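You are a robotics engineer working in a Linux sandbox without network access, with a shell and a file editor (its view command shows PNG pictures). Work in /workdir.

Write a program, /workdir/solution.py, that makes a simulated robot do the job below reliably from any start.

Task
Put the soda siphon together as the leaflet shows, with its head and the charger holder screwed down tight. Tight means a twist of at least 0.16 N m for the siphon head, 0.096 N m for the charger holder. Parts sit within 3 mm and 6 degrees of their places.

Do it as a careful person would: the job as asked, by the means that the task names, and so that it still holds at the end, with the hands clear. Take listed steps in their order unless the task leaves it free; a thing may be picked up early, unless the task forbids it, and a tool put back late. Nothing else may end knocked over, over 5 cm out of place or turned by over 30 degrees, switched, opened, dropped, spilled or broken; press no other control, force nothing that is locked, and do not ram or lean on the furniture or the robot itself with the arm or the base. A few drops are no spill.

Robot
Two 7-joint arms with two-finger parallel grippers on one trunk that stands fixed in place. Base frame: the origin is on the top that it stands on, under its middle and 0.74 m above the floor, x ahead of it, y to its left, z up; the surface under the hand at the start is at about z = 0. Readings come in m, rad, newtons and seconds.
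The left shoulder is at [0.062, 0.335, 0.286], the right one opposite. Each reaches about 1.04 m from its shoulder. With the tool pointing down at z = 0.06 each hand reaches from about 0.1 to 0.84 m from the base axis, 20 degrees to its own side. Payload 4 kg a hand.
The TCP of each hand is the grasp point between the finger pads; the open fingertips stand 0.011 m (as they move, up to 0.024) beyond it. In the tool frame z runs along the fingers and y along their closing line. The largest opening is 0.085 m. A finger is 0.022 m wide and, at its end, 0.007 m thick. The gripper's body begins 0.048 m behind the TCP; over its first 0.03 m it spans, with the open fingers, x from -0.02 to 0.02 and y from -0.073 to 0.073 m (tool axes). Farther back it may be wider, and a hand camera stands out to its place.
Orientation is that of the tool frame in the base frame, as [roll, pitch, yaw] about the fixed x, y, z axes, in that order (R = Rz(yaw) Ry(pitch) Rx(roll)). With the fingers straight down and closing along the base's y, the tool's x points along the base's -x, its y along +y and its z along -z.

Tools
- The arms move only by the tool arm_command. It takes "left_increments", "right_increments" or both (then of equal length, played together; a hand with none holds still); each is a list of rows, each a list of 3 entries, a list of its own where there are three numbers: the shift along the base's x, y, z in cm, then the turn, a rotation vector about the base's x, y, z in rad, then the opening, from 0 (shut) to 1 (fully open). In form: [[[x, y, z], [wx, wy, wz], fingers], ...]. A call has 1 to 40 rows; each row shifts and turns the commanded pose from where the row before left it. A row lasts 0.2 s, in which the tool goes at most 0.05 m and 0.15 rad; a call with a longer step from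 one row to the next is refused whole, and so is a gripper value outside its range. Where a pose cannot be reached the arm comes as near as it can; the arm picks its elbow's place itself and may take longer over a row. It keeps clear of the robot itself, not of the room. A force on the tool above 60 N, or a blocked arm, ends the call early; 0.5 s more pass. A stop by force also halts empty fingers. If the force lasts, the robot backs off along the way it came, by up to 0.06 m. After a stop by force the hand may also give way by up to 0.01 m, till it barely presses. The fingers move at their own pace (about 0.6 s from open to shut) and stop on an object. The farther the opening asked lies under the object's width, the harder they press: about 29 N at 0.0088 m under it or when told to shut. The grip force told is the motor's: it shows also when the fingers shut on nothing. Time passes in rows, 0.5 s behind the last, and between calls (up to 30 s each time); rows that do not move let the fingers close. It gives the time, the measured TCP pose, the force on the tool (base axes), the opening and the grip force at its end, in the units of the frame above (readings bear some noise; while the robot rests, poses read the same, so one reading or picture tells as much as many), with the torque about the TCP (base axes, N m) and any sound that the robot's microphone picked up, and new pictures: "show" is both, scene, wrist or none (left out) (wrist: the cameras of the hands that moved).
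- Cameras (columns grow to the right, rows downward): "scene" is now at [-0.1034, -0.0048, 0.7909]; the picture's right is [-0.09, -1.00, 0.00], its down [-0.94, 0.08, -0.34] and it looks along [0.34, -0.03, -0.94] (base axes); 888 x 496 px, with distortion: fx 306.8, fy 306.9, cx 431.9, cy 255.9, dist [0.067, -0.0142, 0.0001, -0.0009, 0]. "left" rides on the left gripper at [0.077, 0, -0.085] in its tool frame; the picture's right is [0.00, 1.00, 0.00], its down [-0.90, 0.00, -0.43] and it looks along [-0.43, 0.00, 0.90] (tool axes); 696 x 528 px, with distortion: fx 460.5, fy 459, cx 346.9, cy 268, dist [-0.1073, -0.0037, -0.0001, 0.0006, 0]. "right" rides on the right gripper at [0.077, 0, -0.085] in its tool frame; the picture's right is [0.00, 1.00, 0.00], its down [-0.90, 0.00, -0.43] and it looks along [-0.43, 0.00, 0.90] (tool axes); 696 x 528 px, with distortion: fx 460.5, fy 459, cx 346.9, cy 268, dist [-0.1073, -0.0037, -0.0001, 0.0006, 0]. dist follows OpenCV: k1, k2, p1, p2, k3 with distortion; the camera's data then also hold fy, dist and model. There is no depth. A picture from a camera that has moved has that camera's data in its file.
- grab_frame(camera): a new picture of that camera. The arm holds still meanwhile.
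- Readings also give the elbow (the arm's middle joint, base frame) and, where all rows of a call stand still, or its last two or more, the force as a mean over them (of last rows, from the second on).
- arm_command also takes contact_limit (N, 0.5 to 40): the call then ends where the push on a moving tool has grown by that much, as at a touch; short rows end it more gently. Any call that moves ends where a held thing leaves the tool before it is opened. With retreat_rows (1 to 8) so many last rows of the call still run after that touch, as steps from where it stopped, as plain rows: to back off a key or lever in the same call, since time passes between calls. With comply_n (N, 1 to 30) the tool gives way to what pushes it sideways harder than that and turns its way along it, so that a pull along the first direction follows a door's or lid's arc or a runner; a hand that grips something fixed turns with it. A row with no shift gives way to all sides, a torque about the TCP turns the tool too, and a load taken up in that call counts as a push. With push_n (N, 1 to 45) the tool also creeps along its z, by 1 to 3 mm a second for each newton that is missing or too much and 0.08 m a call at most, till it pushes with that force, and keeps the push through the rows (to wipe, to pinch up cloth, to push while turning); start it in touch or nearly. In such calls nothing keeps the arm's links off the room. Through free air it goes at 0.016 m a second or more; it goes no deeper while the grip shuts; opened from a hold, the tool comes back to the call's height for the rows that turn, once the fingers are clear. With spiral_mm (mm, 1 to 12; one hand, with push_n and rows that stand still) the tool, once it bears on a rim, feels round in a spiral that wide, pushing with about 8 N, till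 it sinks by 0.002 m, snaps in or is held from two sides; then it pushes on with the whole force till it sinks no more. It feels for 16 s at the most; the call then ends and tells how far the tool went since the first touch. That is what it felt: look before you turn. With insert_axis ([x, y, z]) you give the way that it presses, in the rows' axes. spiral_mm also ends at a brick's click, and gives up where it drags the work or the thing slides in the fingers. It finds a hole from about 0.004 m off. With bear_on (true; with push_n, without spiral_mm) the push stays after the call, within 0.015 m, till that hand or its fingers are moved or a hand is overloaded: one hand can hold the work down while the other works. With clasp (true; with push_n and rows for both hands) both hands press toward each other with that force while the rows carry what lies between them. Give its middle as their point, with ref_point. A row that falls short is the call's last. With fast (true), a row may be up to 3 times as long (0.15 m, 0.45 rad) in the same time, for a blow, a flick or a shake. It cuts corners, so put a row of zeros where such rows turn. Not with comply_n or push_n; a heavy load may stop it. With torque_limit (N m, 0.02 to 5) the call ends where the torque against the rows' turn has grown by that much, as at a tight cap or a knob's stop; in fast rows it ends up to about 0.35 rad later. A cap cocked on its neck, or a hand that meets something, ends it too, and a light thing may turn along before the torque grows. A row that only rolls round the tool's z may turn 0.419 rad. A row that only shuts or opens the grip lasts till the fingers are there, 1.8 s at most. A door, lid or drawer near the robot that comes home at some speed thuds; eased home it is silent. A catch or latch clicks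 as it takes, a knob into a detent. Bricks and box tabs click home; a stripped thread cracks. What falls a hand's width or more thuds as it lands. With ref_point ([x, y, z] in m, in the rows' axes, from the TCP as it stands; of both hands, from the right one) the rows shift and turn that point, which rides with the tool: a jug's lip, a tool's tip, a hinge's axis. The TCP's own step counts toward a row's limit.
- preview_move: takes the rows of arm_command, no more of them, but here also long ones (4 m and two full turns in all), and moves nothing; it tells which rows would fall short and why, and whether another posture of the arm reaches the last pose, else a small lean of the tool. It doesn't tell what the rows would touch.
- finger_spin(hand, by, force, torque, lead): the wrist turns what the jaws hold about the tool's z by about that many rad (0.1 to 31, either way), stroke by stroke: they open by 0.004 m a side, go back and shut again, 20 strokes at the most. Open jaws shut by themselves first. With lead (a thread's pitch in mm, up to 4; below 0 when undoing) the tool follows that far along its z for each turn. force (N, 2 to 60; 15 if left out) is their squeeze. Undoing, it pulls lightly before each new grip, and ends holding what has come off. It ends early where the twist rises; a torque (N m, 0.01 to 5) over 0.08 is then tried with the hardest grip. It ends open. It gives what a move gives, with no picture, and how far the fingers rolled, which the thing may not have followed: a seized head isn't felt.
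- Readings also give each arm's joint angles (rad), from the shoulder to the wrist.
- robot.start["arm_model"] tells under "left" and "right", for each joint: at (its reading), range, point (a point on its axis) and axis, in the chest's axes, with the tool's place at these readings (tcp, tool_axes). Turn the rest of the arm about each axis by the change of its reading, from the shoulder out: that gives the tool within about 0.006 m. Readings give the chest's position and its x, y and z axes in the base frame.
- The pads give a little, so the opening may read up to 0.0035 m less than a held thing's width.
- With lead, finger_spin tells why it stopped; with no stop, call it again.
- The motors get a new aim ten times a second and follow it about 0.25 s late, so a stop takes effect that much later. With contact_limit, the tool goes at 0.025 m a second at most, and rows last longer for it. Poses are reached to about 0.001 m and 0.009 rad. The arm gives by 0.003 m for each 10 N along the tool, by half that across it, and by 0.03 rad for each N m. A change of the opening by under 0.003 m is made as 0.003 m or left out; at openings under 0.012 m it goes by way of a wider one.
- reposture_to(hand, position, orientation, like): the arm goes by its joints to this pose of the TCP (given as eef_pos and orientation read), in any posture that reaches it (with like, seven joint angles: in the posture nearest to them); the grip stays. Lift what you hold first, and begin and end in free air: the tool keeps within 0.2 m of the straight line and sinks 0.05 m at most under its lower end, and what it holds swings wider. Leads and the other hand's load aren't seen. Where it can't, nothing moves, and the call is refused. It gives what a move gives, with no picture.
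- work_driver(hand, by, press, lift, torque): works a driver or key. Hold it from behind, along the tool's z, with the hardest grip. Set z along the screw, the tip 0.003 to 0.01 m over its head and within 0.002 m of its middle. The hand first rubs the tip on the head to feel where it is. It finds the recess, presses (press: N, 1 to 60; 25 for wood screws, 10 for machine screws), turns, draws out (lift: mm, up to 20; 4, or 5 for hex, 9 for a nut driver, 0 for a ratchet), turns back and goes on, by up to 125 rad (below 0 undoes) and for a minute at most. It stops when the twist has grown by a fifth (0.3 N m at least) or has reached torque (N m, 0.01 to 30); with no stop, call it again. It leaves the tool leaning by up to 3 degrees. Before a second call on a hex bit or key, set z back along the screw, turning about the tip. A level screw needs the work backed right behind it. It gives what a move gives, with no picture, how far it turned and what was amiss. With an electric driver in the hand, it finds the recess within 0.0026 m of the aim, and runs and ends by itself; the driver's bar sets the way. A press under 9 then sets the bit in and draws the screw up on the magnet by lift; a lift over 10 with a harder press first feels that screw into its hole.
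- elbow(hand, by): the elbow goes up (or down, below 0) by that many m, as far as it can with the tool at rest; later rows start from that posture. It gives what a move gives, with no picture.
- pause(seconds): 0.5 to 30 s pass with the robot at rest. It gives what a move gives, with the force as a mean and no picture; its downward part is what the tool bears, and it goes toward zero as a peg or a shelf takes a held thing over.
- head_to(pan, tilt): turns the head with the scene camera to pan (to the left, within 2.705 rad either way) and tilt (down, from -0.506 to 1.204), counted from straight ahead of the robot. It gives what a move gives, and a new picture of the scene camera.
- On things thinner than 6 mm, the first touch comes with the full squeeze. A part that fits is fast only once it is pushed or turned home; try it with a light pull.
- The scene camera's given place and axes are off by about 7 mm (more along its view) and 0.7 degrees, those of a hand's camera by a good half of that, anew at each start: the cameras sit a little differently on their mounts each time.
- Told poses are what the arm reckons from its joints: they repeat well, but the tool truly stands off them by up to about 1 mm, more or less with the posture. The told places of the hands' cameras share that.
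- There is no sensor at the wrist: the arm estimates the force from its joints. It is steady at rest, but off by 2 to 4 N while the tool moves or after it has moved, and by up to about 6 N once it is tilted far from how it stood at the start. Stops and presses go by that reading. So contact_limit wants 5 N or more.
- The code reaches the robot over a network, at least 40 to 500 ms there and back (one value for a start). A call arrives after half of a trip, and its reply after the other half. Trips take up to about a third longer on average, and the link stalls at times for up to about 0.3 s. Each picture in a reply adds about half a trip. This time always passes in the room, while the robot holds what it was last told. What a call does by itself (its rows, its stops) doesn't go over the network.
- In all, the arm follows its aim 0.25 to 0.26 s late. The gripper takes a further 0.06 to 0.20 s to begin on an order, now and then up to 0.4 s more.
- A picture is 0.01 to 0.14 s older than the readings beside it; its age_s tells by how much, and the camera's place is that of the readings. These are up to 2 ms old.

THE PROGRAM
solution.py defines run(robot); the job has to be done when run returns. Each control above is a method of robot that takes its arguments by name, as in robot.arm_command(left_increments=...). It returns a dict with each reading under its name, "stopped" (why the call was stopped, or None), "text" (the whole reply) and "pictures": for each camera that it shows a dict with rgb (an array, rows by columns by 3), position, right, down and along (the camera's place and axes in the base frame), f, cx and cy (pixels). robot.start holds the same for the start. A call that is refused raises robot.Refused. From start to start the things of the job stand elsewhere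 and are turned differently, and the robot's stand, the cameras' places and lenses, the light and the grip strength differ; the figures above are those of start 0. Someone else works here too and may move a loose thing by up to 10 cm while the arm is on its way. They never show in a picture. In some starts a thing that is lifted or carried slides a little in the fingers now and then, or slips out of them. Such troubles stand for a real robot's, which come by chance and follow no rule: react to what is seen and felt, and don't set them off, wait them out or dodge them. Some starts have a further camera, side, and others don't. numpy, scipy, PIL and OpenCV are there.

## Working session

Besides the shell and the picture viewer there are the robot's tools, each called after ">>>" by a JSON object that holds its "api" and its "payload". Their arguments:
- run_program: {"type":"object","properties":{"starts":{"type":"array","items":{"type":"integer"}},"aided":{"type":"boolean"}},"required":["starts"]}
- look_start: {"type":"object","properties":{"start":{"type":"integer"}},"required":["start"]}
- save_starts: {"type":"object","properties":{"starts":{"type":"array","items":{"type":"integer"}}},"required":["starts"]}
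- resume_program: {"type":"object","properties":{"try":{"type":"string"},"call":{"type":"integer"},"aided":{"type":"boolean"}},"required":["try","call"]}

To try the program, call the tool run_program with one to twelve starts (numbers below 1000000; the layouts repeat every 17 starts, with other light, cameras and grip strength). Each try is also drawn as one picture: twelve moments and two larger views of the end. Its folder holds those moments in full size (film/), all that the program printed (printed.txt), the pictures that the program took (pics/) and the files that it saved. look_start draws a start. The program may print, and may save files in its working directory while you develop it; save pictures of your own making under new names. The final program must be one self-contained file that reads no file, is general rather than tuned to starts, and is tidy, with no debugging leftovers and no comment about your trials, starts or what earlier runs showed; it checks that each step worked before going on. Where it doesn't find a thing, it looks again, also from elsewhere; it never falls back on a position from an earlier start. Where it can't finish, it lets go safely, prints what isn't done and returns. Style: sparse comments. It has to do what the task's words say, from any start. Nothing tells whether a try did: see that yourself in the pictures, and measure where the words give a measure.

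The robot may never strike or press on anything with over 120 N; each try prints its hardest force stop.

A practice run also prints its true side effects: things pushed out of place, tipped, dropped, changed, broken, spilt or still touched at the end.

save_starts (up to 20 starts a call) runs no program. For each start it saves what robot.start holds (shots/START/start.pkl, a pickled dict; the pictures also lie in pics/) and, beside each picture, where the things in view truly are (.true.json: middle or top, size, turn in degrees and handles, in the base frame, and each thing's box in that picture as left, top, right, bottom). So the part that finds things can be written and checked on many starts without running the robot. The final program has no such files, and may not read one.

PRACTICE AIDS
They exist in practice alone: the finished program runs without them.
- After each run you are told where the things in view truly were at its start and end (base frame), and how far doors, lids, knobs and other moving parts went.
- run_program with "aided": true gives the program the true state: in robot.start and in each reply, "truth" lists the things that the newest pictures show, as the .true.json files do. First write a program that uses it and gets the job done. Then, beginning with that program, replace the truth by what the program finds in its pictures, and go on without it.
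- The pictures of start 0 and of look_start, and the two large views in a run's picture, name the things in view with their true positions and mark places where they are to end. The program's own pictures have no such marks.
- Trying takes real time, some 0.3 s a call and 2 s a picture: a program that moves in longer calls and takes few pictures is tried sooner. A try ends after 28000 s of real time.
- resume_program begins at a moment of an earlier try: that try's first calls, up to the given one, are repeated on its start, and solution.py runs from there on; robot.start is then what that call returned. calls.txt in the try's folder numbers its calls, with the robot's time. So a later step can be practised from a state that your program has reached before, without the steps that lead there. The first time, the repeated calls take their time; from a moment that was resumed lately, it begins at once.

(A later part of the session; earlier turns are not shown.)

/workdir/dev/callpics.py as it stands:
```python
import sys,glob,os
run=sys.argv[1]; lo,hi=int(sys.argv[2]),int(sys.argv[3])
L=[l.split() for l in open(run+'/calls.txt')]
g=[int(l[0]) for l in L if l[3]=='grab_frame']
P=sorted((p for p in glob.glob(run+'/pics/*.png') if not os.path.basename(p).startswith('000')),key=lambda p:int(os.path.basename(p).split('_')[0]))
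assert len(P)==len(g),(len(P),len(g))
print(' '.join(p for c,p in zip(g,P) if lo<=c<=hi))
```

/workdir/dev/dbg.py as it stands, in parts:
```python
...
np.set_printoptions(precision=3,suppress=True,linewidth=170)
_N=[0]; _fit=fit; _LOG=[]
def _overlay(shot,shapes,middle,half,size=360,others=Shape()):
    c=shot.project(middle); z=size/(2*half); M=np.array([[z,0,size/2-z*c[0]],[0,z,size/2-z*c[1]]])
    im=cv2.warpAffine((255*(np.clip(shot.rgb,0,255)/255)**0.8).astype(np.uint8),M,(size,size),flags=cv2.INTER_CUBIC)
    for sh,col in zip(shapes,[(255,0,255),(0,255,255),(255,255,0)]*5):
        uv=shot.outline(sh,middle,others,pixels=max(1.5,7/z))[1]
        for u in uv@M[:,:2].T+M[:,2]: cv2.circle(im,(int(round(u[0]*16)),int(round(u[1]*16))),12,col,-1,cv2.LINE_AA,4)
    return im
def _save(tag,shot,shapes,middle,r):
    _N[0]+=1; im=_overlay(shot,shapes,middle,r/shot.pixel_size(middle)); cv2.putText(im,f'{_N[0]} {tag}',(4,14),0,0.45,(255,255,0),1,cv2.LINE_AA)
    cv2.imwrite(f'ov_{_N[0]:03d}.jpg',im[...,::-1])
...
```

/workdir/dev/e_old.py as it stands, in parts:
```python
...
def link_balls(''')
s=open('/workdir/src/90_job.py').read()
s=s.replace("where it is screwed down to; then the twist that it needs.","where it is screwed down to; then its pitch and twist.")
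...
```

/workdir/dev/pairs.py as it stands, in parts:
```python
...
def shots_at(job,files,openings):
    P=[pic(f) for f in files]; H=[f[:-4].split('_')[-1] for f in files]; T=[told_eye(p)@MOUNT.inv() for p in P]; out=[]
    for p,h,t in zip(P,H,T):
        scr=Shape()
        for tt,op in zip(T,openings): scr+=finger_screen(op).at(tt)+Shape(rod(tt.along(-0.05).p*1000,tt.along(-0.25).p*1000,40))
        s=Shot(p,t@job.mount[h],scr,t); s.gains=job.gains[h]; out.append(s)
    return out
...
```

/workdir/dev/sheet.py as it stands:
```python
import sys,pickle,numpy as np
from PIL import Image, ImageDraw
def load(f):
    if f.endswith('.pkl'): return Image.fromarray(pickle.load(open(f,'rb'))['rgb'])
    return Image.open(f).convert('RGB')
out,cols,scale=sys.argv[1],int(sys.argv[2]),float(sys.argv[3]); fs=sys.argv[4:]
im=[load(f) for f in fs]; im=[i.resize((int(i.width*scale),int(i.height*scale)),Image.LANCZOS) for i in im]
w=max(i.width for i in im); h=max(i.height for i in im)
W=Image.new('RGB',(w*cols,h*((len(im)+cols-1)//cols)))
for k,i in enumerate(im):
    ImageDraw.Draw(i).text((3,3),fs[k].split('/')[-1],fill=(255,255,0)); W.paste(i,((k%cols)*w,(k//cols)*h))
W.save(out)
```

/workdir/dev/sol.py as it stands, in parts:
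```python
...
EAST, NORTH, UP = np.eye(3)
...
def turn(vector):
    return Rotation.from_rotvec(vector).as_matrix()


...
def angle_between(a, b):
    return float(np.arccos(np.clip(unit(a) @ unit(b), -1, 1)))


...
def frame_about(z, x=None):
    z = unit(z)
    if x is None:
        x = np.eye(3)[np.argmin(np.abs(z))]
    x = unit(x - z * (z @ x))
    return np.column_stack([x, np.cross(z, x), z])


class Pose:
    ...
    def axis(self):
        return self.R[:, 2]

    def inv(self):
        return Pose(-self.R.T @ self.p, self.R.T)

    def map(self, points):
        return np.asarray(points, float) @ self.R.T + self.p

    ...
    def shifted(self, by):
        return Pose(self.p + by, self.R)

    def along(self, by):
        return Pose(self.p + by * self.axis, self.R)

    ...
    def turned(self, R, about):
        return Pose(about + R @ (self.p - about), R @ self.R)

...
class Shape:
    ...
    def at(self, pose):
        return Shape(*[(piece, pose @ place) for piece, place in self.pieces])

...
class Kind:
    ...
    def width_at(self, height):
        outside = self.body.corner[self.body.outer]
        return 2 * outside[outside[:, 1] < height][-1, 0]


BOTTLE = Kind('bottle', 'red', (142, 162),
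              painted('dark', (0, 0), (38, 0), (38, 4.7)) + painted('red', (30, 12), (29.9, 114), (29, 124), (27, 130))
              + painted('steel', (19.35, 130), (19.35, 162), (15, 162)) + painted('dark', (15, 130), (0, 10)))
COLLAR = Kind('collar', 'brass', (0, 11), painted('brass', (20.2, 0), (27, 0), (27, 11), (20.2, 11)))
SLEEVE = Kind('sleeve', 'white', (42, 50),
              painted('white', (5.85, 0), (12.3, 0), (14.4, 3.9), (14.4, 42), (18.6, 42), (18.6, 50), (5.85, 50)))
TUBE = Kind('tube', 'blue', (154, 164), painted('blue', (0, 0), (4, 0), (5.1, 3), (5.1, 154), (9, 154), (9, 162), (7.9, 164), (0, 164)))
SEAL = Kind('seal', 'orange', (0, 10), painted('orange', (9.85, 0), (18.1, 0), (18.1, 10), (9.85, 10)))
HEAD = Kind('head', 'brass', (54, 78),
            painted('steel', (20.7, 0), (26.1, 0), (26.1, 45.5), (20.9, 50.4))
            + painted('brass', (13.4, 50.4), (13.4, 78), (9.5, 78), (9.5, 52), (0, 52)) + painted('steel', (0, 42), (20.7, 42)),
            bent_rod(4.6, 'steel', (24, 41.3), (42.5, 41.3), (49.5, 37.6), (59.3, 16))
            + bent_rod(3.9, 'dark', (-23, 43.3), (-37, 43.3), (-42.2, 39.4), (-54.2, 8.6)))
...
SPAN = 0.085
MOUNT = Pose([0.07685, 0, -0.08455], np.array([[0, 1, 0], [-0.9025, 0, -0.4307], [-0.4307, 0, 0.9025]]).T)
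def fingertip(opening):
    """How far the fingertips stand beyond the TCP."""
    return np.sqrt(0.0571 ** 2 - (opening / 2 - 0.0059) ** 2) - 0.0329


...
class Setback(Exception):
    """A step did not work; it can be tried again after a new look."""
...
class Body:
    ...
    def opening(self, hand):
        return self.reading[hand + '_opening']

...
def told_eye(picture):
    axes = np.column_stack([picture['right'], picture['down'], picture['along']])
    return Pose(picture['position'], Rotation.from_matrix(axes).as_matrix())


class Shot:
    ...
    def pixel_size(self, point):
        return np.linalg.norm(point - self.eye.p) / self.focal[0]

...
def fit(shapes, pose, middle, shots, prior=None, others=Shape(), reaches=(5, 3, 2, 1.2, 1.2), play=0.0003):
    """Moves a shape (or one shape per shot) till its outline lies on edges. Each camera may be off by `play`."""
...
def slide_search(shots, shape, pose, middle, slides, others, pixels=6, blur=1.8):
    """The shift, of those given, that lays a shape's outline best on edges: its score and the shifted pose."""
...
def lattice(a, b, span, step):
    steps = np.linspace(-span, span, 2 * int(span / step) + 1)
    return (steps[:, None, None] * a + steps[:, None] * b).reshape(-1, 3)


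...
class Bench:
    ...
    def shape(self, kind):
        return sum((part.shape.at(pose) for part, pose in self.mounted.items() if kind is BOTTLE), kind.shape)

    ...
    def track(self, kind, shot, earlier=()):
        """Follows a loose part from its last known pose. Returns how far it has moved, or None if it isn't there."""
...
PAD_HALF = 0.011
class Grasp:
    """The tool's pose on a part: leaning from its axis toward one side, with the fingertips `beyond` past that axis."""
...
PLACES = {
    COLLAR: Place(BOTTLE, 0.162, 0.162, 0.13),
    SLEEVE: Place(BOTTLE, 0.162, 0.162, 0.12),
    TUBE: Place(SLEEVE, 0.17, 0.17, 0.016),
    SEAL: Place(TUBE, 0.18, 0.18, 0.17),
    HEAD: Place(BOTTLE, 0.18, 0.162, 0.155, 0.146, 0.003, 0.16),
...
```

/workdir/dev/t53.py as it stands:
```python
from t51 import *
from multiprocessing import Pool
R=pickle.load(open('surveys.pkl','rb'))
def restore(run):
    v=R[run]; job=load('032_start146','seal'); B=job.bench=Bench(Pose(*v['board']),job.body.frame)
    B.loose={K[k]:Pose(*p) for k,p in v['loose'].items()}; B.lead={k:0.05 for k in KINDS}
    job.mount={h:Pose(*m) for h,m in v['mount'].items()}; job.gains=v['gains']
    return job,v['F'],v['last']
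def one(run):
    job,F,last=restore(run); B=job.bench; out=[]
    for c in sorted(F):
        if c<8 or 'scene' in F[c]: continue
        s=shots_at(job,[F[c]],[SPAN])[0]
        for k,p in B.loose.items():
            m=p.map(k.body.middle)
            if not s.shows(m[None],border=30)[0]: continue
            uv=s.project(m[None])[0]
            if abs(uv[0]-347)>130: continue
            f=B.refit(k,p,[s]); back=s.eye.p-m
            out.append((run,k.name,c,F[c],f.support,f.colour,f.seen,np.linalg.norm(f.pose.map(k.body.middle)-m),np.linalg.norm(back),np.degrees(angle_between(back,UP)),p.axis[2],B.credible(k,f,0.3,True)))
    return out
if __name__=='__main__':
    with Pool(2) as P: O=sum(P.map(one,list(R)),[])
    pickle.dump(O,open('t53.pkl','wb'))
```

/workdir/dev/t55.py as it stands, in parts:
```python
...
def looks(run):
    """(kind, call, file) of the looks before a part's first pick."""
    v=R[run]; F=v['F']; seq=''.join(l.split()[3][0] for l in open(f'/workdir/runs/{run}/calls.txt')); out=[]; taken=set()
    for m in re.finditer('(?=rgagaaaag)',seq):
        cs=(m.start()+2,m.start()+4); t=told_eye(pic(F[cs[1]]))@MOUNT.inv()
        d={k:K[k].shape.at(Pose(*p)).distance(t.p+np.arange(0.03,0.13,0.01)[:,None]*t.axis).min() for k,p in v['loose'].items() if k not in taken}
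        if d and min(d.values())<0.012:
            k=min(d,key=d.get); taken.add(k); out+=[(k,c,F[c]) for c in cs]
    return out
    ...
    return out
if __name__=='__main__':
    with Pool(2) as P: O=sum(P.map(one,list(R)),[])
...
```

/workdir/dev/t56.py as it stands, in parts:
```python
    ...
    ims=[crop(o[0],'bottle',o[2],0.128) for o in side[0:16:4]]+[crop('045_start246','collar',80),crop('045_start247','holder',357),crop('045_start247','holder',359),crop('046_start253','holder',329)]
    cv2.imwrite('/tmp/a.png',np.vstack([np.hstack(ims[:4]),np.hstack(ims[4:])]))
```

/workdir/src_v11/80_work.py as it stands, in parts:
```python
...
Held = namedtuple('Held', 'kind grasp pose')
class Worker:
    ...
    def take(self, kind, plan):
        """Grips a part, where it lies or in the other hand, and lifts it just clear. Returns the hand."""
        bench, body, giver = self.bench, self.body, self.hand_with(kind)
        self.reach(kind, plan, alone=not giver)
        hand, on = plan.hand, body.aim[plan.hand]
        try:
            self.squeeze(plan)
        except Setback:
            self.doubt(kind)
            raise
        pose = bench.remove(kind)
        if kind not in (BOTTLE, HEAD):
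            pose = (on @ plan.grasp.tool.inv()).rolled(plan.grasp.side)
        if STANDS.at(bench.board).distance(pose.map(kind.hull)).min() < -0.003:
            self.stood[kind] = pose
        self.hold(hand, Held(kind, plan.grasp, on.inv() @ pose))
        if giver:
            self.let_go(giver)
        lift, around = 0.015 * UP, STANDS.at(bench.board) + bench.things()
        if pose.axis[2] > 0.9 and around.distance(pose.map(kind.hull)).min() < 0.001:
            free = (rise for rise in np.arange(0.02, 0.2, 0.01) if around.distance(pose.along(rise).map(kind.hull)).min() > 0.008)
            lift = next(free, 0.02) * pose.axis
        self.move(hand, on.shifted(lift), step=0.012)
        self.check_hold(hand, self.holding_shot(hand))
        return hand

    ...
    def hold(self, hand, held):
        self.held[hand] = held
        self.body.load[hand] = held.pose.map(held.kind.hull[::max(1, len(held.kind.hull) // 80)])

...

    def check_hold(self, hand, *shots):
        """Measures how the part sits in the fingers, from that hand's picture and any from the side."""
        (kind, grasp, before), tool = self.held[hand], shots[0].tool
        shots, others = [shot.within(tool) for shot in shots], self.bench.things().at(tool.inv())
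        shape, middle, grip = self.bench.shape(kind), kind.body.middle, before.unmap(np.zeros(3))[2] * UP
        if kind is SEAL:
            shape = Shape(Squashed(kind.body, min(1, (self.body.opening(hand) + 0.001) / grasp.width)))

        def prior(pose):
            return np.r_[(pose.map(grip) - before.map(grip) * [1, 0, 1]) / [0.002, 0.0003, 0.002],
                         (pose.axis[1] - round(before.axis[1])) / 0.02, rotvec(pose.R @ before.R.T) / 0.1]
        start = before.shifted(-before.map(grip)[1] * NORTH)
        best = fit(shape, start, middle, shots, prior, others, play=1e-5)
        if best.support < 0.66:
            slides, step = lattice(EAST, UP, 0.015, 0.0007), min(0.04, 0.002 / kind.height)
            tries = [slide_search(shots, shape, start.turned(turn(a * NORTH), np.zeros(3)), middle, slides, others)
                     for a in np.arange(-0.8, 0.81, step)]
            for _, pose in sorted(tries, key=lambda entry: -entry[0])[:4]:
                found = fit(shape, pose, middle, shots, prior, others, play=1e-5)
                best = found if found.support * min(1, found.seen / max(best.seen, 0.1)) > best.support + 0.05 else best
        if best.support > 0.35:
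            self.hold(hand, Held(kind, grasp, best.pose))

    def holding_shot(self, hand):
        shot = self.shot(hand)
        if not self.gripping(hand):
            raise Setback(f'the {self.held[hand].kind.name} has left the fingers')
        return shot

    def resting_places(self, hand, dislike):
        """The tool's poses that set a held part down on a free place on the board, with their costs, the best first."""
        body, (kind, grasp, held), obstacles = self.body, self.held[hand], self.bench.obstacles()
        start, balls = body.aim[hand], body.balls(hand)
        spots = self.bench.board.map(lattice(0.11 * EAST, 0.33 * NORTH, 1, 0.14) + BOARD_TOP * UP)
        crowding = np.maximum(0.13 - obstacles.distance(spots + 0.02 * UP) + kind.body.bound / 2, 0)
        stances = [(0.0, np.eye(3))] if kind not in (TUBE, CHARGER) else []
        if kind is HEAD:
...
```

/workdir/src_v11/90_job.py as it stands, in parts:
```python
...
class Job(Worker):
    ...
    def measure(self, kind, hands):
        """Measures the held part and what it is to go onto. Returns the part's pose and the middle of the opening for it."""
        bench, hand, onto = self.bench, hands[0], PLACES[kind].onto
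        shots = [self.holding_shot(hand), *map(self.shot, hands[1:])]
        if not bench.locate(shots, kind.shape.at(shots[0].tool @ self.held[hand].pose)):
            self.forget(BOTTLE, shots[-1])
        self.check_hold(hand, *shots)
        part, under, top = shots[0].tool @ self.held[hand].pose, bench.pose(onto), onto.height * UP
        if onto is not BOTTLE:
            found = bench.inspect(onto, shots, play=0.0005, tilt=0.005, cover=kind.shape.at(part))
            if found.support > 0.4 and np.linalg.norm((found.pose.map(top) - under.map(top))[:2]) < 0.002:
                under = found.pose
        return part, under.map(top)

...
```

```bash
cd /workdir && grep -n "head" runs/028_start133/printed.txt | cut -c1-170 | head -24; python3 - <<'EOF'
def sub(path,a,b):
    s=open(path).read(); assert s.count(a)==1,(path,a); open(path,'w').write(s.replace(a,b))
W='src/80_work.py'; J='src/90_job.py'
sub(W,'''"""Measures how the part sits in the fingers, from that hand's picture and any from the side."""''',
 '''"""Measures how the part sits in the fingers, from that hand's picture and any from the side. Returns whether it shows."""''')
sub(W,'''        if best.support < 0.66:
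            slides, step = lattice(EAST, UP, 0.015, 0.0007), min(0.04, 0.002 / kind.height)
            tries = [slide_search(shots, shape, start.turned(turn(a * NORTH), np.zeros(3)), middle, slides, others)
                     for a in np.arange(-0.8, 0.81, step)]
            for _, pose in sorted(tries, key=lambda entry: -entry[0])[:4]:
                found = fit(shape, pose, middle, shots, prior, others, play=1e-5)
                best = found if found.support * min(1, found.seen / max(best.seen, 0.1)) > best.support + 0.05 else best
        if best.support > 0.35:
            self.hold(hand, Held(kind, grasp, best.pose))
''','''        slides, step = lattice(EAST, UP, 0.015, 0.0007), min(0.04, 0.002 / kind.height)
        for poor, swivel, pivot, lead in ((0.66, 0.8, np.zeros(3), 0.05), (0.42, 2.2, start.map(grip), 0.15)):
            if best.support < poor:
                tries = [slide_search(shots, shape, start.turned(turn(a * NORTH), pivot), middle, slides, others)
                         for a in np.arange(-swivel, swivel + 0.01, step)]
                bar = best.support + lead
                for _, pose in sorted(tries, key=lambda entry: -entry[0])[:4]:
                    found = fit(shape, pose, middle, shots, prior, others, play=1e-5)
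                    if found.support * min(1, found.seen / max(best.seen, 0.1)) > bar:
                        best, bar = found, found.support + 0.05
        if best.support > 0.35:
            self.hold(hand, Held(kind, grasp, best.pose))
        return best.support > 0.3

    def recheck_hold(self, hand, *shots):
        """The same in the course of a move, which is given up if the part has turned too far for it."""
        kind, _, before = self.held[hand]
        shows = self.check_hold(hand, *shots)
        if angle_between(before.axis, self.held[hand].pose.axis) > 0.35:
            raise Setback(f'the {kind.name} has turned in the fingers')
        return shows
''')
sub(W,'''        self.check_hold(hand, self.holding_shot(hand))
        end = part''','''        self.recheck_hold(hand, self.holding_shot(hand))
        end = part''')
sub(J,'''        self.check_hold(hand, *shots)
        part, under''','''        if not self.recheck_hold(hand, *shots):
            self.failed.append((hand, shots[0].tool))
            raise Setback(f'the {kind.name} does not show in the fingers')
        part, under''')
EOF
cat src/*.py > dev/sol.py; cd dev; cat > t59.py <<'EOF'
import t53
from t53 import *
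import sol
t53.R['047_start274']=pickle.load(open('s274.pkl','rb'))
job,F,_=restore('047_start274'); B=job.bench
for n in ('check_hold','gripping','shot'): job.__dict__.pop(n,None)
B.loose.pop(HEAD); B.loose={BOTTLE:Pose([0.344,-0.124,0.009],np.eye(3))}
_fit=sol.fit; L=[]
def f(*a,**k): r=_fit(*a,**k); L.append(round(r.support,2)); return r
sol.fit=f
def lean(h): return round(np.degrees(np.arctan2(-h.axis[0],-h.axis[2])),1)
def check(cs,pose):
    job.hold('right',Held(HEAD,g,pose)); L.clear(); t=time.time()
    ok=job.check_hold('right',*shots_at(job,[F[c] for c in cs],[0.0255,SPAN])); h=job.held['right'].pose
    print(cs,ok,'lean',lean(pose),'->',lean(h),L,round(time.time()-t,1),'s'); return h
best=None
for roll in (0.36,-0.36,np.pi+0.36,np.pi-0.36):
    g=Grasp(HEAD,np.pi/2+roll,np.radians(60),0.004,0.02); h=check([220],g.tool.inv())
    if best is None or max(L)>best[0]: best=(max(L),h)
print()
for cs in ([226],[229,230],[232,233],[312,313]): check(cs,best[1])
EOF
python3 t59.py
```

```text
1:   spot [('bottle', [0.16, -0.045, 0.086], 0.99), ('collar', [0.259, -0.114, 0.015], 1.0), ('sleeve', [0.161, -0.125, 0.025], 1.0), ('tube', [0.337, 0.132, 0.091], 1.0)
53:  reach head right lean 60.0 spare 0.009 cost 5.1 t 307.1
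54:   held head sup 0.63 moved 19.7 lean 44.5 w 0.0266 25.7
55:    meas head n1 off -0.38 0.09 z 214.4 tilt 0.18 sup 0.63 0.18 moved 0.0 bz 9.2 mouth [ -0.   0. 162.] F [ 1.  -3.2  0.4] t 343.2
57:    meas head n2 off -1.32 -0.69 z 199.8 tilt 0.08 sup 0.67 0.20 moved 0.0 bz 9.1 mouth [ -0.   0. 162.] F [ 1.5 -2.5  0.5] t 350.7
58:    meas head n2 off 1.56 0.01 z 184.6 tilt 0.04 sup 0.68 0.20 moved 0.0 bz 9.5 mouth [ -0.   0. 162.] F [ 2.  -3.6  0.9] t 354.4
59:    meas head n2 off 0.22 0.77 z 171.6 tilt 0.08 sup 0.72 0.21 moved 0.0 bz 9.5 mouth [ -0.   0. 162.] F [ 2.1 -3.7 -0.4] t 357.9
60:    meas head n2 off 0.21 -0.08 z 167.7 tilt 0.05 sup 0.74 0.20 moved 0.0 bz 9.4 mouth [ -0.   0. 162.] F [ 1.9 -2.5 -0.9] t 361.1
61:    meas head n2 off -0.45 -0.33 z 153.3 tilt 0.07 sup 0.75 0.19 moved 0.0 bz 9.6 mouth [ -0.   0. 162.] F [ 1.3 -4.2  0.1] t 366.9
62:    inspect head [  0.1   0.3 145.4] tilt 1.9 spin 46 sup 0.12
63:    presence head -0.47
64:    inspect head [  0.1   0.3 145.4] tilt 2.4 spin 47 sup 0.13
65:    presence head -0.47
66:    inspect head [ -0.2  -0.1 157.2] tilt 0.8 spin 45 sup 0.11
67:    presence head -0.50
68:    inspect head [ -9.7 -12.3 151.7] tilt 13.4 spin -75 sup 0.16
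69:    presence head -0.47
70:   spot ['head?']
71:SETBACK Setback the head is not where it was t 398.4 calls 250 ['seat', 'look_over', 'forget']
72:   spot [('head', [0.441, -0.023, 0.035], -0.0)]
73:  reach head left lean 60.0 spare 0.02 cost 3.1 t 410.3
74:   held head sup 0.65 moved 0.9 lean 59.8 w 0.0266 23.4
75:    meas head n1 off 0.21 0.88 z 214.5 tilt 0.39 sup 0.65 0.69 moved 0.1 bz 9.0 mouth [ -0.   0. 162.] F [ 1.3 -3.1 -0.3] t 450.6
77:    meas head n2 off -0.57 0.95 z 199.2 tilt 1.16 sup 0.68 0.62 moved 0.4 bz 8.8 mouth [ -0.   0. 162.] F [ 1.9 -3.2  0.1] t 457.4
[220] True lean 60.0 -> 59.9 [0.43, 0.43, 0.43, 0.42, 0.36] 0.8 s
[220] True lean 60.0 -> 59.7 [0.42, 0.43, 0.43, 0.43, 0.42] 0.8 s
[220] True lean 60.0 -> 60.0 [0.47, 0.47, 0.47, 0.47, 0.46] 0.9 s
[220] True lean 60.0 -> 60.0 [0.44, 0.43, 0.43, 0.43, 0.44] 0.7 s

[226] True lean 60.0 -> 6.6 [0.16, 0.46, 0.23, 0.22, 0.08] 0.8 s
[229, 230] True lean 60.0 -> 6.3 [0.1, 0.21, 0.19, 0.19, 0.15, 0.48, 0.49, 0.48, 0.48] 3.8 s
[232, 233] True lean 60.0 -> 6.3 [0.12, 0.19, 0.2, 0.2, 0.2, 0.47, 0.47, 0.46, 0.47] 3.9 s
[312, 313] False lean 60.0 -> 60.0 [0.08, 0.15, 0.1, 0.13, 0.1, 0.15, 0.15, 0.11, 0.11] 3.7 s
```

```bash
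cd /workdir && sed -n '1362,1387p' solution.py; cd dev; cat > t59.py <<'EOF'
import t53
from t53 import *
import sol
t53.R['047_start274']=pickle.load(open('s274.pkl','rb'))
job,F,_=restore('047_start274'); B=job.bench
for n in ('check_hold','gripping','shot'): job.__dict__.pop(n,None)
for c in (213,215): print('track',B.track(HEAD,shots_at(job,[F[c]],[0.045])[0]))
head=B.loose.pop(HEAD)
T=lambda c: told_eye(pic(F[c]))@MOUNT.inv()
on=T(220).shifted(-0.015*UP); before=on.inv()@head
B.loose={BOTTLE:Pose([0.344,-0.124,0.009],np.eye(3))}; B.mounted={k:Pose(PLACES[k].rest*UP,np.eye(3)) for k in (COLLAR,SLEEVE,TUBE,SEAL)}
_fit=sol.fit; L=[]
def f(*a,**k): r=_fit(*a,**k); L.append(round(r.support,2)); return r
sol.fit=f
def lean(h): return round(np.degrees(np.arctan2(-h.axis[0],-h.axis[2])),1)
g=Grasp(HEAD,0,np.radians(60),0.004,0.02); ims=[]
exec(open('dbg.py').read().split('def _save')[0].replace('_fit=fit;',''))
def check(cs,pose):
    job.hold('right',Held(HEAD,g,pose)); L.clear(); t=time.time(); S=shots_at(job,[F[c] for c in cs],[0.0255,SPAN])
    ok=job.check_hold('right',*S); h=job.held['right'].pose
    line=h.map(np.linspace(0.054,0.078,25)[:,None]*UP); contact=24*np.mean((np.abs(line[:,0])<PAD_HALF-0.001)&(line[:,2]<fingertip(0.0268)-0.001))
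    print(cs,ok,'lean',lean(pose),'->',lean(h),'contact mm',contact,L,round(time.time()-t,1),'s')
    p=S[0].tool@h; ims.append(_overlay(S[-1],[HEAD.shape.at(p)],p.map(HEAD.body.middle),0.07/S[-1].pixel_size(p.p))[...,::-1]); return h
h=check([220],before)
for cs in ([226],[229,230],[232,233],[312,313]): check(cs,h)
cv2.imwrite('/tmp/a.png',np.hstack(ims))
EOF
python3 t59.py
```

```text
def ranked_grasps(bench, kind, options, pose, true=None):
    """Those of the grasps that the hand has room for, with their costs, the best first."""
    options = [grasp for grasp in options if grasp.contact > 0.0035]
    floor, clutter, own = bench.floor(), bench.obstacles(kind), bench.shape(kind).at(true or pose)
    ranked = {}
    for width, spare in {(grasp.width, grasp.spare) for grasp in options}:
        group = [grasp for grasp in options if (grasp.width, grasp.spare) == (width, spare)]
        ways = [grasp.way(pose) for grasp in group]
        shut, wide = hand_balls(width + 0.003), hand_balls(group[0].opening)
        slack = np.where(wide[:, 3] > 0, 0.004, 0.0)
        passing = [[way[2].toward(way[1], share) for way in ways] for share in (0, 0.3, 0.6, 1)]
        passing += [[way[1].toward(way[0], share) for way in ways] for share in (0.5, 1)]
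        ground = np.minimum(clearance(floor, passing[0], shut) - slack, clearance(floor, passing[0], wide) - slack).min(axis=1)
        around = np.min([(clearance(clutter, tools, wide) - slack).min(axis=1) for tools in passing], axis=0)
        itself = np.min([clearance(own, passing[0], shut).min(axis=1)] + [clearance(own, tools, wide).min(axis=1) for tools in passing], axis=0)
        for grasp, way, under, beside, on in zip(group, ways, ground, around, itself):
            if under > 0.0005 and beside > 0.002 and on > 0.0005:
                cost = (1.2 * abs(grasp.lean) + 5 * (not grasp.placeable) + 1.2 * abs(way[2].R[2, 1]) + 60 * max(0.014 - beside, 0)
                        + 0.3 * (spare < 0.015) + max(1 - grasp.contact / min(0.018, 0.7 * np.ptp(kind.band)), 0)
                        + 3 * max(0.72 + way[2].axis[2], 0))
                if cost < ranked.get(key := (grasp.side, grasp.lean, grasp.band[0]), (np.inf,))[0]:
                    ranked[key] = cost, grasp
    return sorted(ranked.values(), key=lambda entry: entry[0])


# ---------------------------------------------------------------- looking and handling
track 0.0010843308514318587
track 0.0006678485757919601
[220] True lean 60.1 -> 60.3 contact mm 17.28 [0.61, 0.61, 0.61, 0.61, 0.61] 0.8 s
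[226] True lean 60.3 -> 60.3 contact mm 17.28 [0.17, 0.33, 0.23, 0.23, 0.2, 0.48, 0.48, 0.48, 0.48] 2.3 s
[229, 230] True lean 60.3 -> 6.3 contact mm 14.399999999999999 [0.13, 0.22, 0.21, 0.34, 0.2, 0.51, 0.51, 0.51, 0.66] 3.8 s
[232, 233] True lean 60.3 -> 6.2 contact mm 14.399999999999999 [0.13, 0.2, 0.2, 0.21, 0.21, 0.5, 0.64, 0.5, 0.64] 3.8 s
[312, 313] False lean 60.3 -> 60.3 contact mm 17.28 [0.07, 0.1, 0.1, 0.12, 0.1, 0.09, 0.1, 0.12, 0.1] 3.9 s
```

View /tmp/a.png

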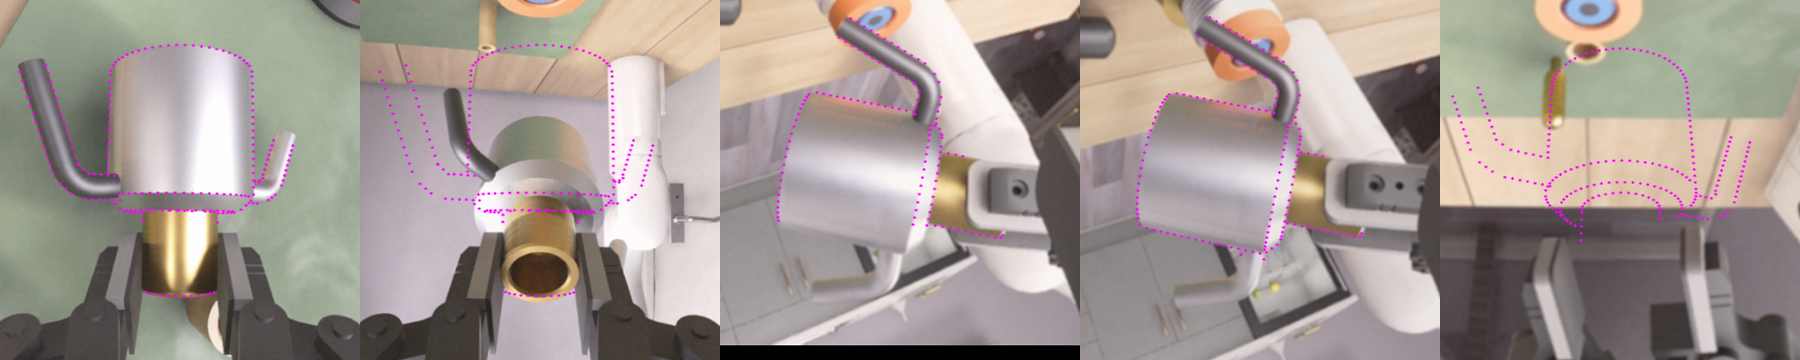

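```bash
cd /workdir && python3 - <<'EOF'
def sub(path,a,b):
    s=open(path).read(); assert s.count(a)==1,(path,a); open(path,'w').write(s.replace(a,b))
W='src/80_work.py'
sub(W,'''        for poor, swivel, pivot, lead in ((0.66, 0.8, np.zeros(3), 0.05), (0.42, 2.2, start.map(grip), 0.15)):
            if best.support < poor:
                tries = [slide_search(shots, shape, start.turned(turn(a * NORTH), pivot), middle, slides, others)
                         for a in np.arange(-swivel, swivel + 0.01, step)]
                bar = best.support + lead
''','''        for poor, swivel, lead in ((0.66, 0.8, 0.05), (0.42, 2.2, 0.15)):
            if best.support < poor:
                tries = [slide_search(shots, shape, start.turned(turn(a * NORTH), start.map(grip)), middle, slides, others)
                         for a in np.arange(-swivel, swivel + 0.01, step)]
                bar = max(best.support + lead, 0.4)
''')
sub(W,"        return best.support > 0.3\n\n    def recheck","        return best.support > 0.27\n\n    def recheck")
EOF
cat src/*.py > dev/sol.py; cd dev; python3 t59.py; cat > t60.py <<'EOF'
from t55 import *
import sol
src=open('final_v11.py').read(); a=src.index('    def check_hold'); b=src.index('    def holding_shot')
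exec('class Old:\n'+src[a:b],sol.__dict__)
def lean(h): return round(np.degrees(np.arctan2(-h.axis[0],-h.axis[2])),1)
_fit=sol.fit; LOG=[]
def f(*a,**k): r=_fit(*a,**k); LOG.append(r.support); return r
sol.fit=f
def one(run):
    job,F,last=restore(run); B=job.bench; out=[]; L=looks(run); cs=sorted(F)
    for n in ('check_hold','gripping','shot'): job.__dict__.pop(n,None)
    seq=' '+''.join(l.split()[3][0] for l in open(f'/workdir/runs/{run}/calls.txt'))
    for (k,c0,_),(_,c1,f1) in zip(L[::2],L[1::2]):
        k=K[k]; hand=f1[:-4].split('_')[-1]; w=k.width_at(k.band.mean())
        ok=[B.track(k,shots_at(job,[F[c]],[o])[0]) for c,o in ((c0,SPAN),(c1,min(SPAN,w+0.02)))]
        pose=B.loose.pop(k)
        if ok[1] is None: continue
        t1=told_eye(pic(F[c1]))@MOUNT.inv(); on=t1.along(0.05); before=on.inv()@pose
        if abs(before.axis[1])>0.2: continue
        if k not in (HEAD,BOTTLE): before=Pose(before.p,frame_about(before.axis,np.cross(NORTH,before.axis)))
        g=Grasp(k,0,0,0,0.02); op=w-(0.004 if k is SEAL else 0.0015); job.body.reading[hand+'_opening']=op
        todo=[[c1+5]]; m=re.match(r'a?r+gar+a?gg',seq[c1+6:])
        if m: e=c1+5+m.end(); todo+=[[c1+6+m[0].index('g')],[e-1,e]]
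        for cc in todo:
            S=shots_at(job,[F[c] for c in cc],[op,SPAN]); keep=B.loose; B.loose={}
            job.hold(hand,Held(k,g,before)); sol.Old.check_hold(job,hand,*S); o=job.held[hand].pose
            job.hold(hand,Held(k,g,before)); LOG.clear(); shows=job.check_hold(hand,*S); n=job.held[hand].pose; B.loose=keep
            out.append((run,k.name,cc,shows,round(LOG[0],2),round(max(LOG),2),len(LOG),round(1000*np.linalg.norm(o.p-n.p),1),lean(before),lean(o),lean(n))); before=n
    return out
if __name__=='__main__':
    with Pool(2) as P: O=sum(P.map(one,list(R)),[])
    print(len(O),'checks; wide search in',sum(o[6]>5 for o in O))
    for o in O:
        if not o[3] or o[7]>1.0 or o[6]>5 or abs(o[8]-o[10])>12: print(o)
EOF
time python3 t60.py | sed 's/np.float64//g'
```

```text
track 0.0010843308514318587
track 0.0006678485757919601
[220] True lean 60.1 -> 60.3 contact mm 17.28 [0.61, 0.61, 0.61, 0.61, 0.61] 0.8 s
[226] True lean 60.3 -> 6.6 contact mm 14.399999999999999 [0.17, 0.2, 0.2, 0.2, 0.2, 0.48, 0.48, 0.48, 0.48] 2.4 s
[229, 230] True lean 60.3 -> 6.3 contact mm 14.399999999999999 [0.13, 0.22, 0.22, 0.21, 0.2, 0.51, 0.51, 0.51, 0.66] 4.8 s
[232, 233] True lean 60.3 -> 6.2 contact mm 14.399999999999999 [0.13, 0.25, 0.22, 0.21, 0.17, 0.5, 0.64, 0.5, 0.64] 4.7 s
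[312, 313] False lean 60.3 -> 60.3 contact mm 17.28 [0.07, 0.1, 0.09, 0.1, 0.09, 0.09, 0.1, 0.12, 0.1] 4.6 s
457 checks; wide search in 7
('045_start240', 'head', [236], True, 0.18, 0.58, 5, (0.0), (59.8), (47.5), (47.5))
('045_start246', 'head', [263, 264], True, 0.36, 0.38, 9, (0.0), (59.9), (60.3), (60.3))
('045_start247', 'head', [214], False, 0.08, 0.11, 9, (0.0), (59.9), (59.9), (59.9))
('046_start250', 'head', [227], True, 0.08, 0.64, 5, (0.0), (58.5), (39.4), (39.4))
('046_start254', 'seal', [200], True, 0.36, 0.36, 9, (0.0), (25.3), (26.0), (26.0))
('046_start255', 'bottle', [339], False, 0.16, 0.16, 9, (22.4), (30.5), (64.2), (30.5))
('046_start255', 'holder', [418], False, 0.17, 0.33, 9, (0.0), (74.7), (74.7), (74.7))
('046_start257', 'head', [480], True, 0.3, 0.41, 9, (0.0), (59.2), (51.5), (51.5))
('046_start257', 'head', [485], True, 0.38, 0.4, 9, (0.0), (51.5), (51.0), (51.0))
real	3m20.713s
user	6m24.315s
sys	0m4.792s
```

```bash
cd /workdir && python3 dev/sheet.py /tmp/a.png 4 0.65 $(python3 dev/callpics.py runs/045_start247 209 222 | cut -d' ' -f1-3) $(python3 dev/callpics.py runs/046_start255 339 339) $(python3 dev/callpics.py runs/046_start255 413 418) $(python3 dev/callpics.py runs/046_start257 480 485); awk '$1>=205 && $1<=235 {printf "%s", substr($4,1,1)}' runs/045_start247/calls.txt
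```

```text
rrgagaaaagaaarrragrrgagaaaagarr
```

View /tmp/a.png

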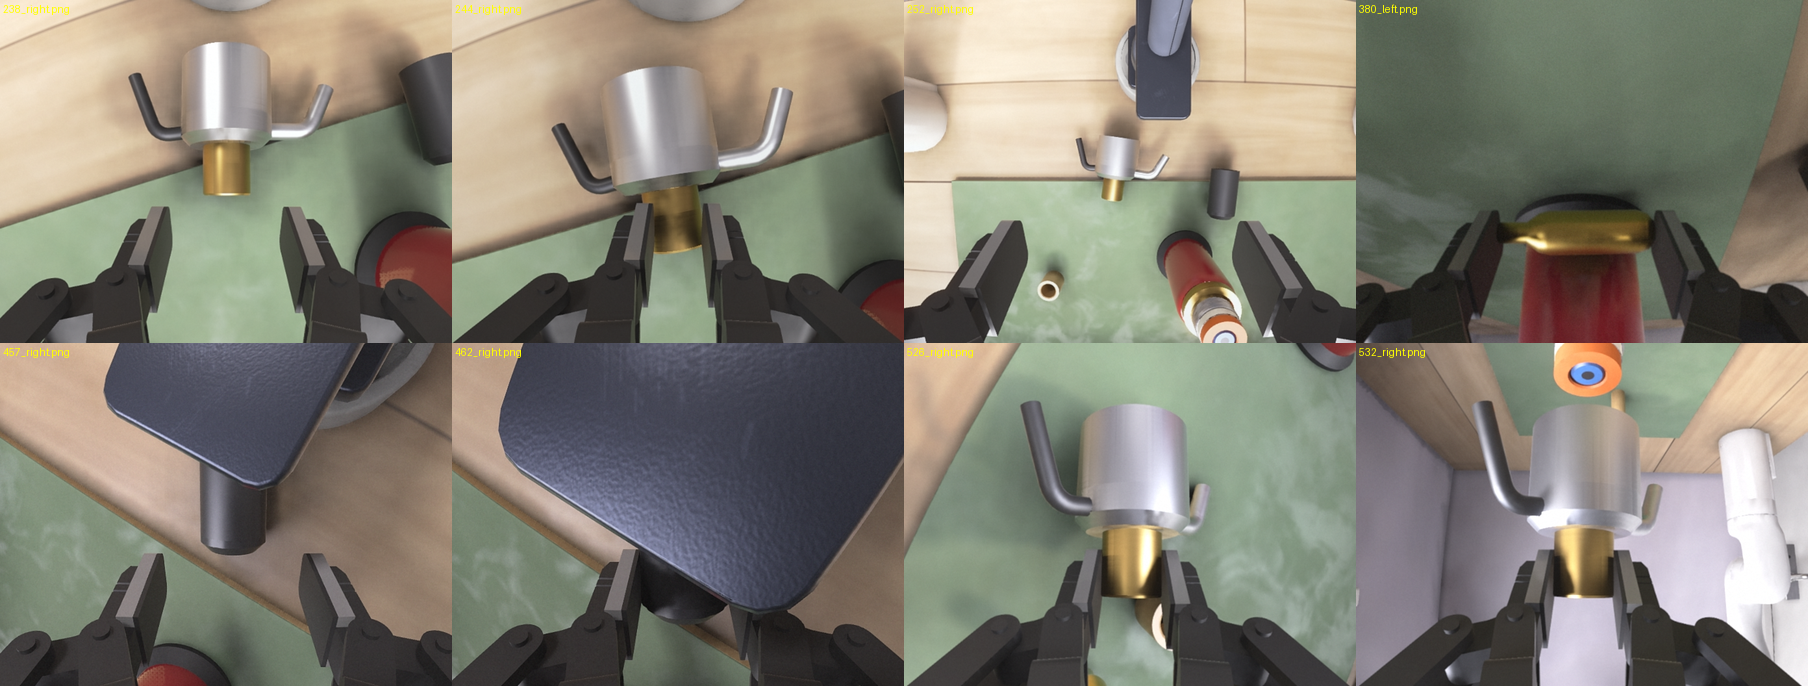

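```bash
cd /workdir && cat src/*.py > solution.py && cp solution.py dev/final_v12.py && cp -r src src_v12 && python3 -c "import ast;ast.parse(open('solution.py').read())" && diff dev/final_v11.py solution.py
```

```text
1721c1721
<         """Measures how the part sits in the fingers, from that hand's picture and any from the side."""
---
>         """Measures how the part sits in the fingers, from that hand's picture and any from the side. Returns whether it shows."""
1733,1739c1733,1742
<         if best.support < 0.66:
<             slides, step = lattice(EAST, UP, 0.015, 0.0007), min(0.04, 0.002 / kind.height)
<             tries = [slide_search(shots, shape, start.turned(turn(a * NORTH), np.zeros(3)), middle, slides, others)
<                      for a in np.arange(-0.8, 0.81, step)]
<             for _, pose in sorted(tries, key=lambda entry: -entry[0])[:4]:
<                 found = fit(shape, pose, middle, shots, prior, others, play=1e-5)
<                 best = found if found.support * min(1, found.seen / max(best.seen, 0.1)) > best.support + 0.05 else best
---
>         slides, step = lattice(EAST, UP, 0.015, 0.0007), min(0.04, 0.002 / kind.height)
>         for poor, swivel, lead in ((0.66, 0.8, 0.05), (0.42, 2.2, 0.15)):
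>             if best.support < poor:
>                 tries = [slide_search(shots, shape, start.turned(turn(a * NORTH), start.map(grip)), middle, slides, others)
>                          for a in np.arange(-swivel, swivel + 0.01, step)]
>                 bar = max(best.support + lead, 0.4)
>                 for _, pose in sorted(tries, key=lambda entry: -entry[0])[:4]:
>                     found = fit(shape, pose, middle, shots, prior, others, play=1e-5)
>                     if found.support * min(1, found.seen / max(best.seen, 0.1)) > bar:
>                         best, bar = found, found.support + 0.05
1741a1745,1753
>         return best.support > 0.27
> 
>     def recheck_hold(self, hand, *shots):
>         """The same in the course of a move, which is given up if the part has turned too far for it."""
>         kind, _, before = self.held[hand]
>         shows = self.check_hold(hand, *shots)
>         if angle_between(before.axis, self.held[hand].pose.axis) > 0.35:
>             raise Setback(f'the {kind.name} has turned in the fingers')
>         return shows
1839c1851
<         self.check_hold(hand, self.holding_shot(hand))
---
>         self.recheck_hold(hand, self.holding_shot(hand))
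1947c1959,1961
<         self.check_hold(hand, *shots)
---
>         if not self.recheck_hold(hand, *shots):
>             self.failed.append((hand, shots[0].tool))
>             raise Setback(f'the {kind.name} does not show in the fingers')
```

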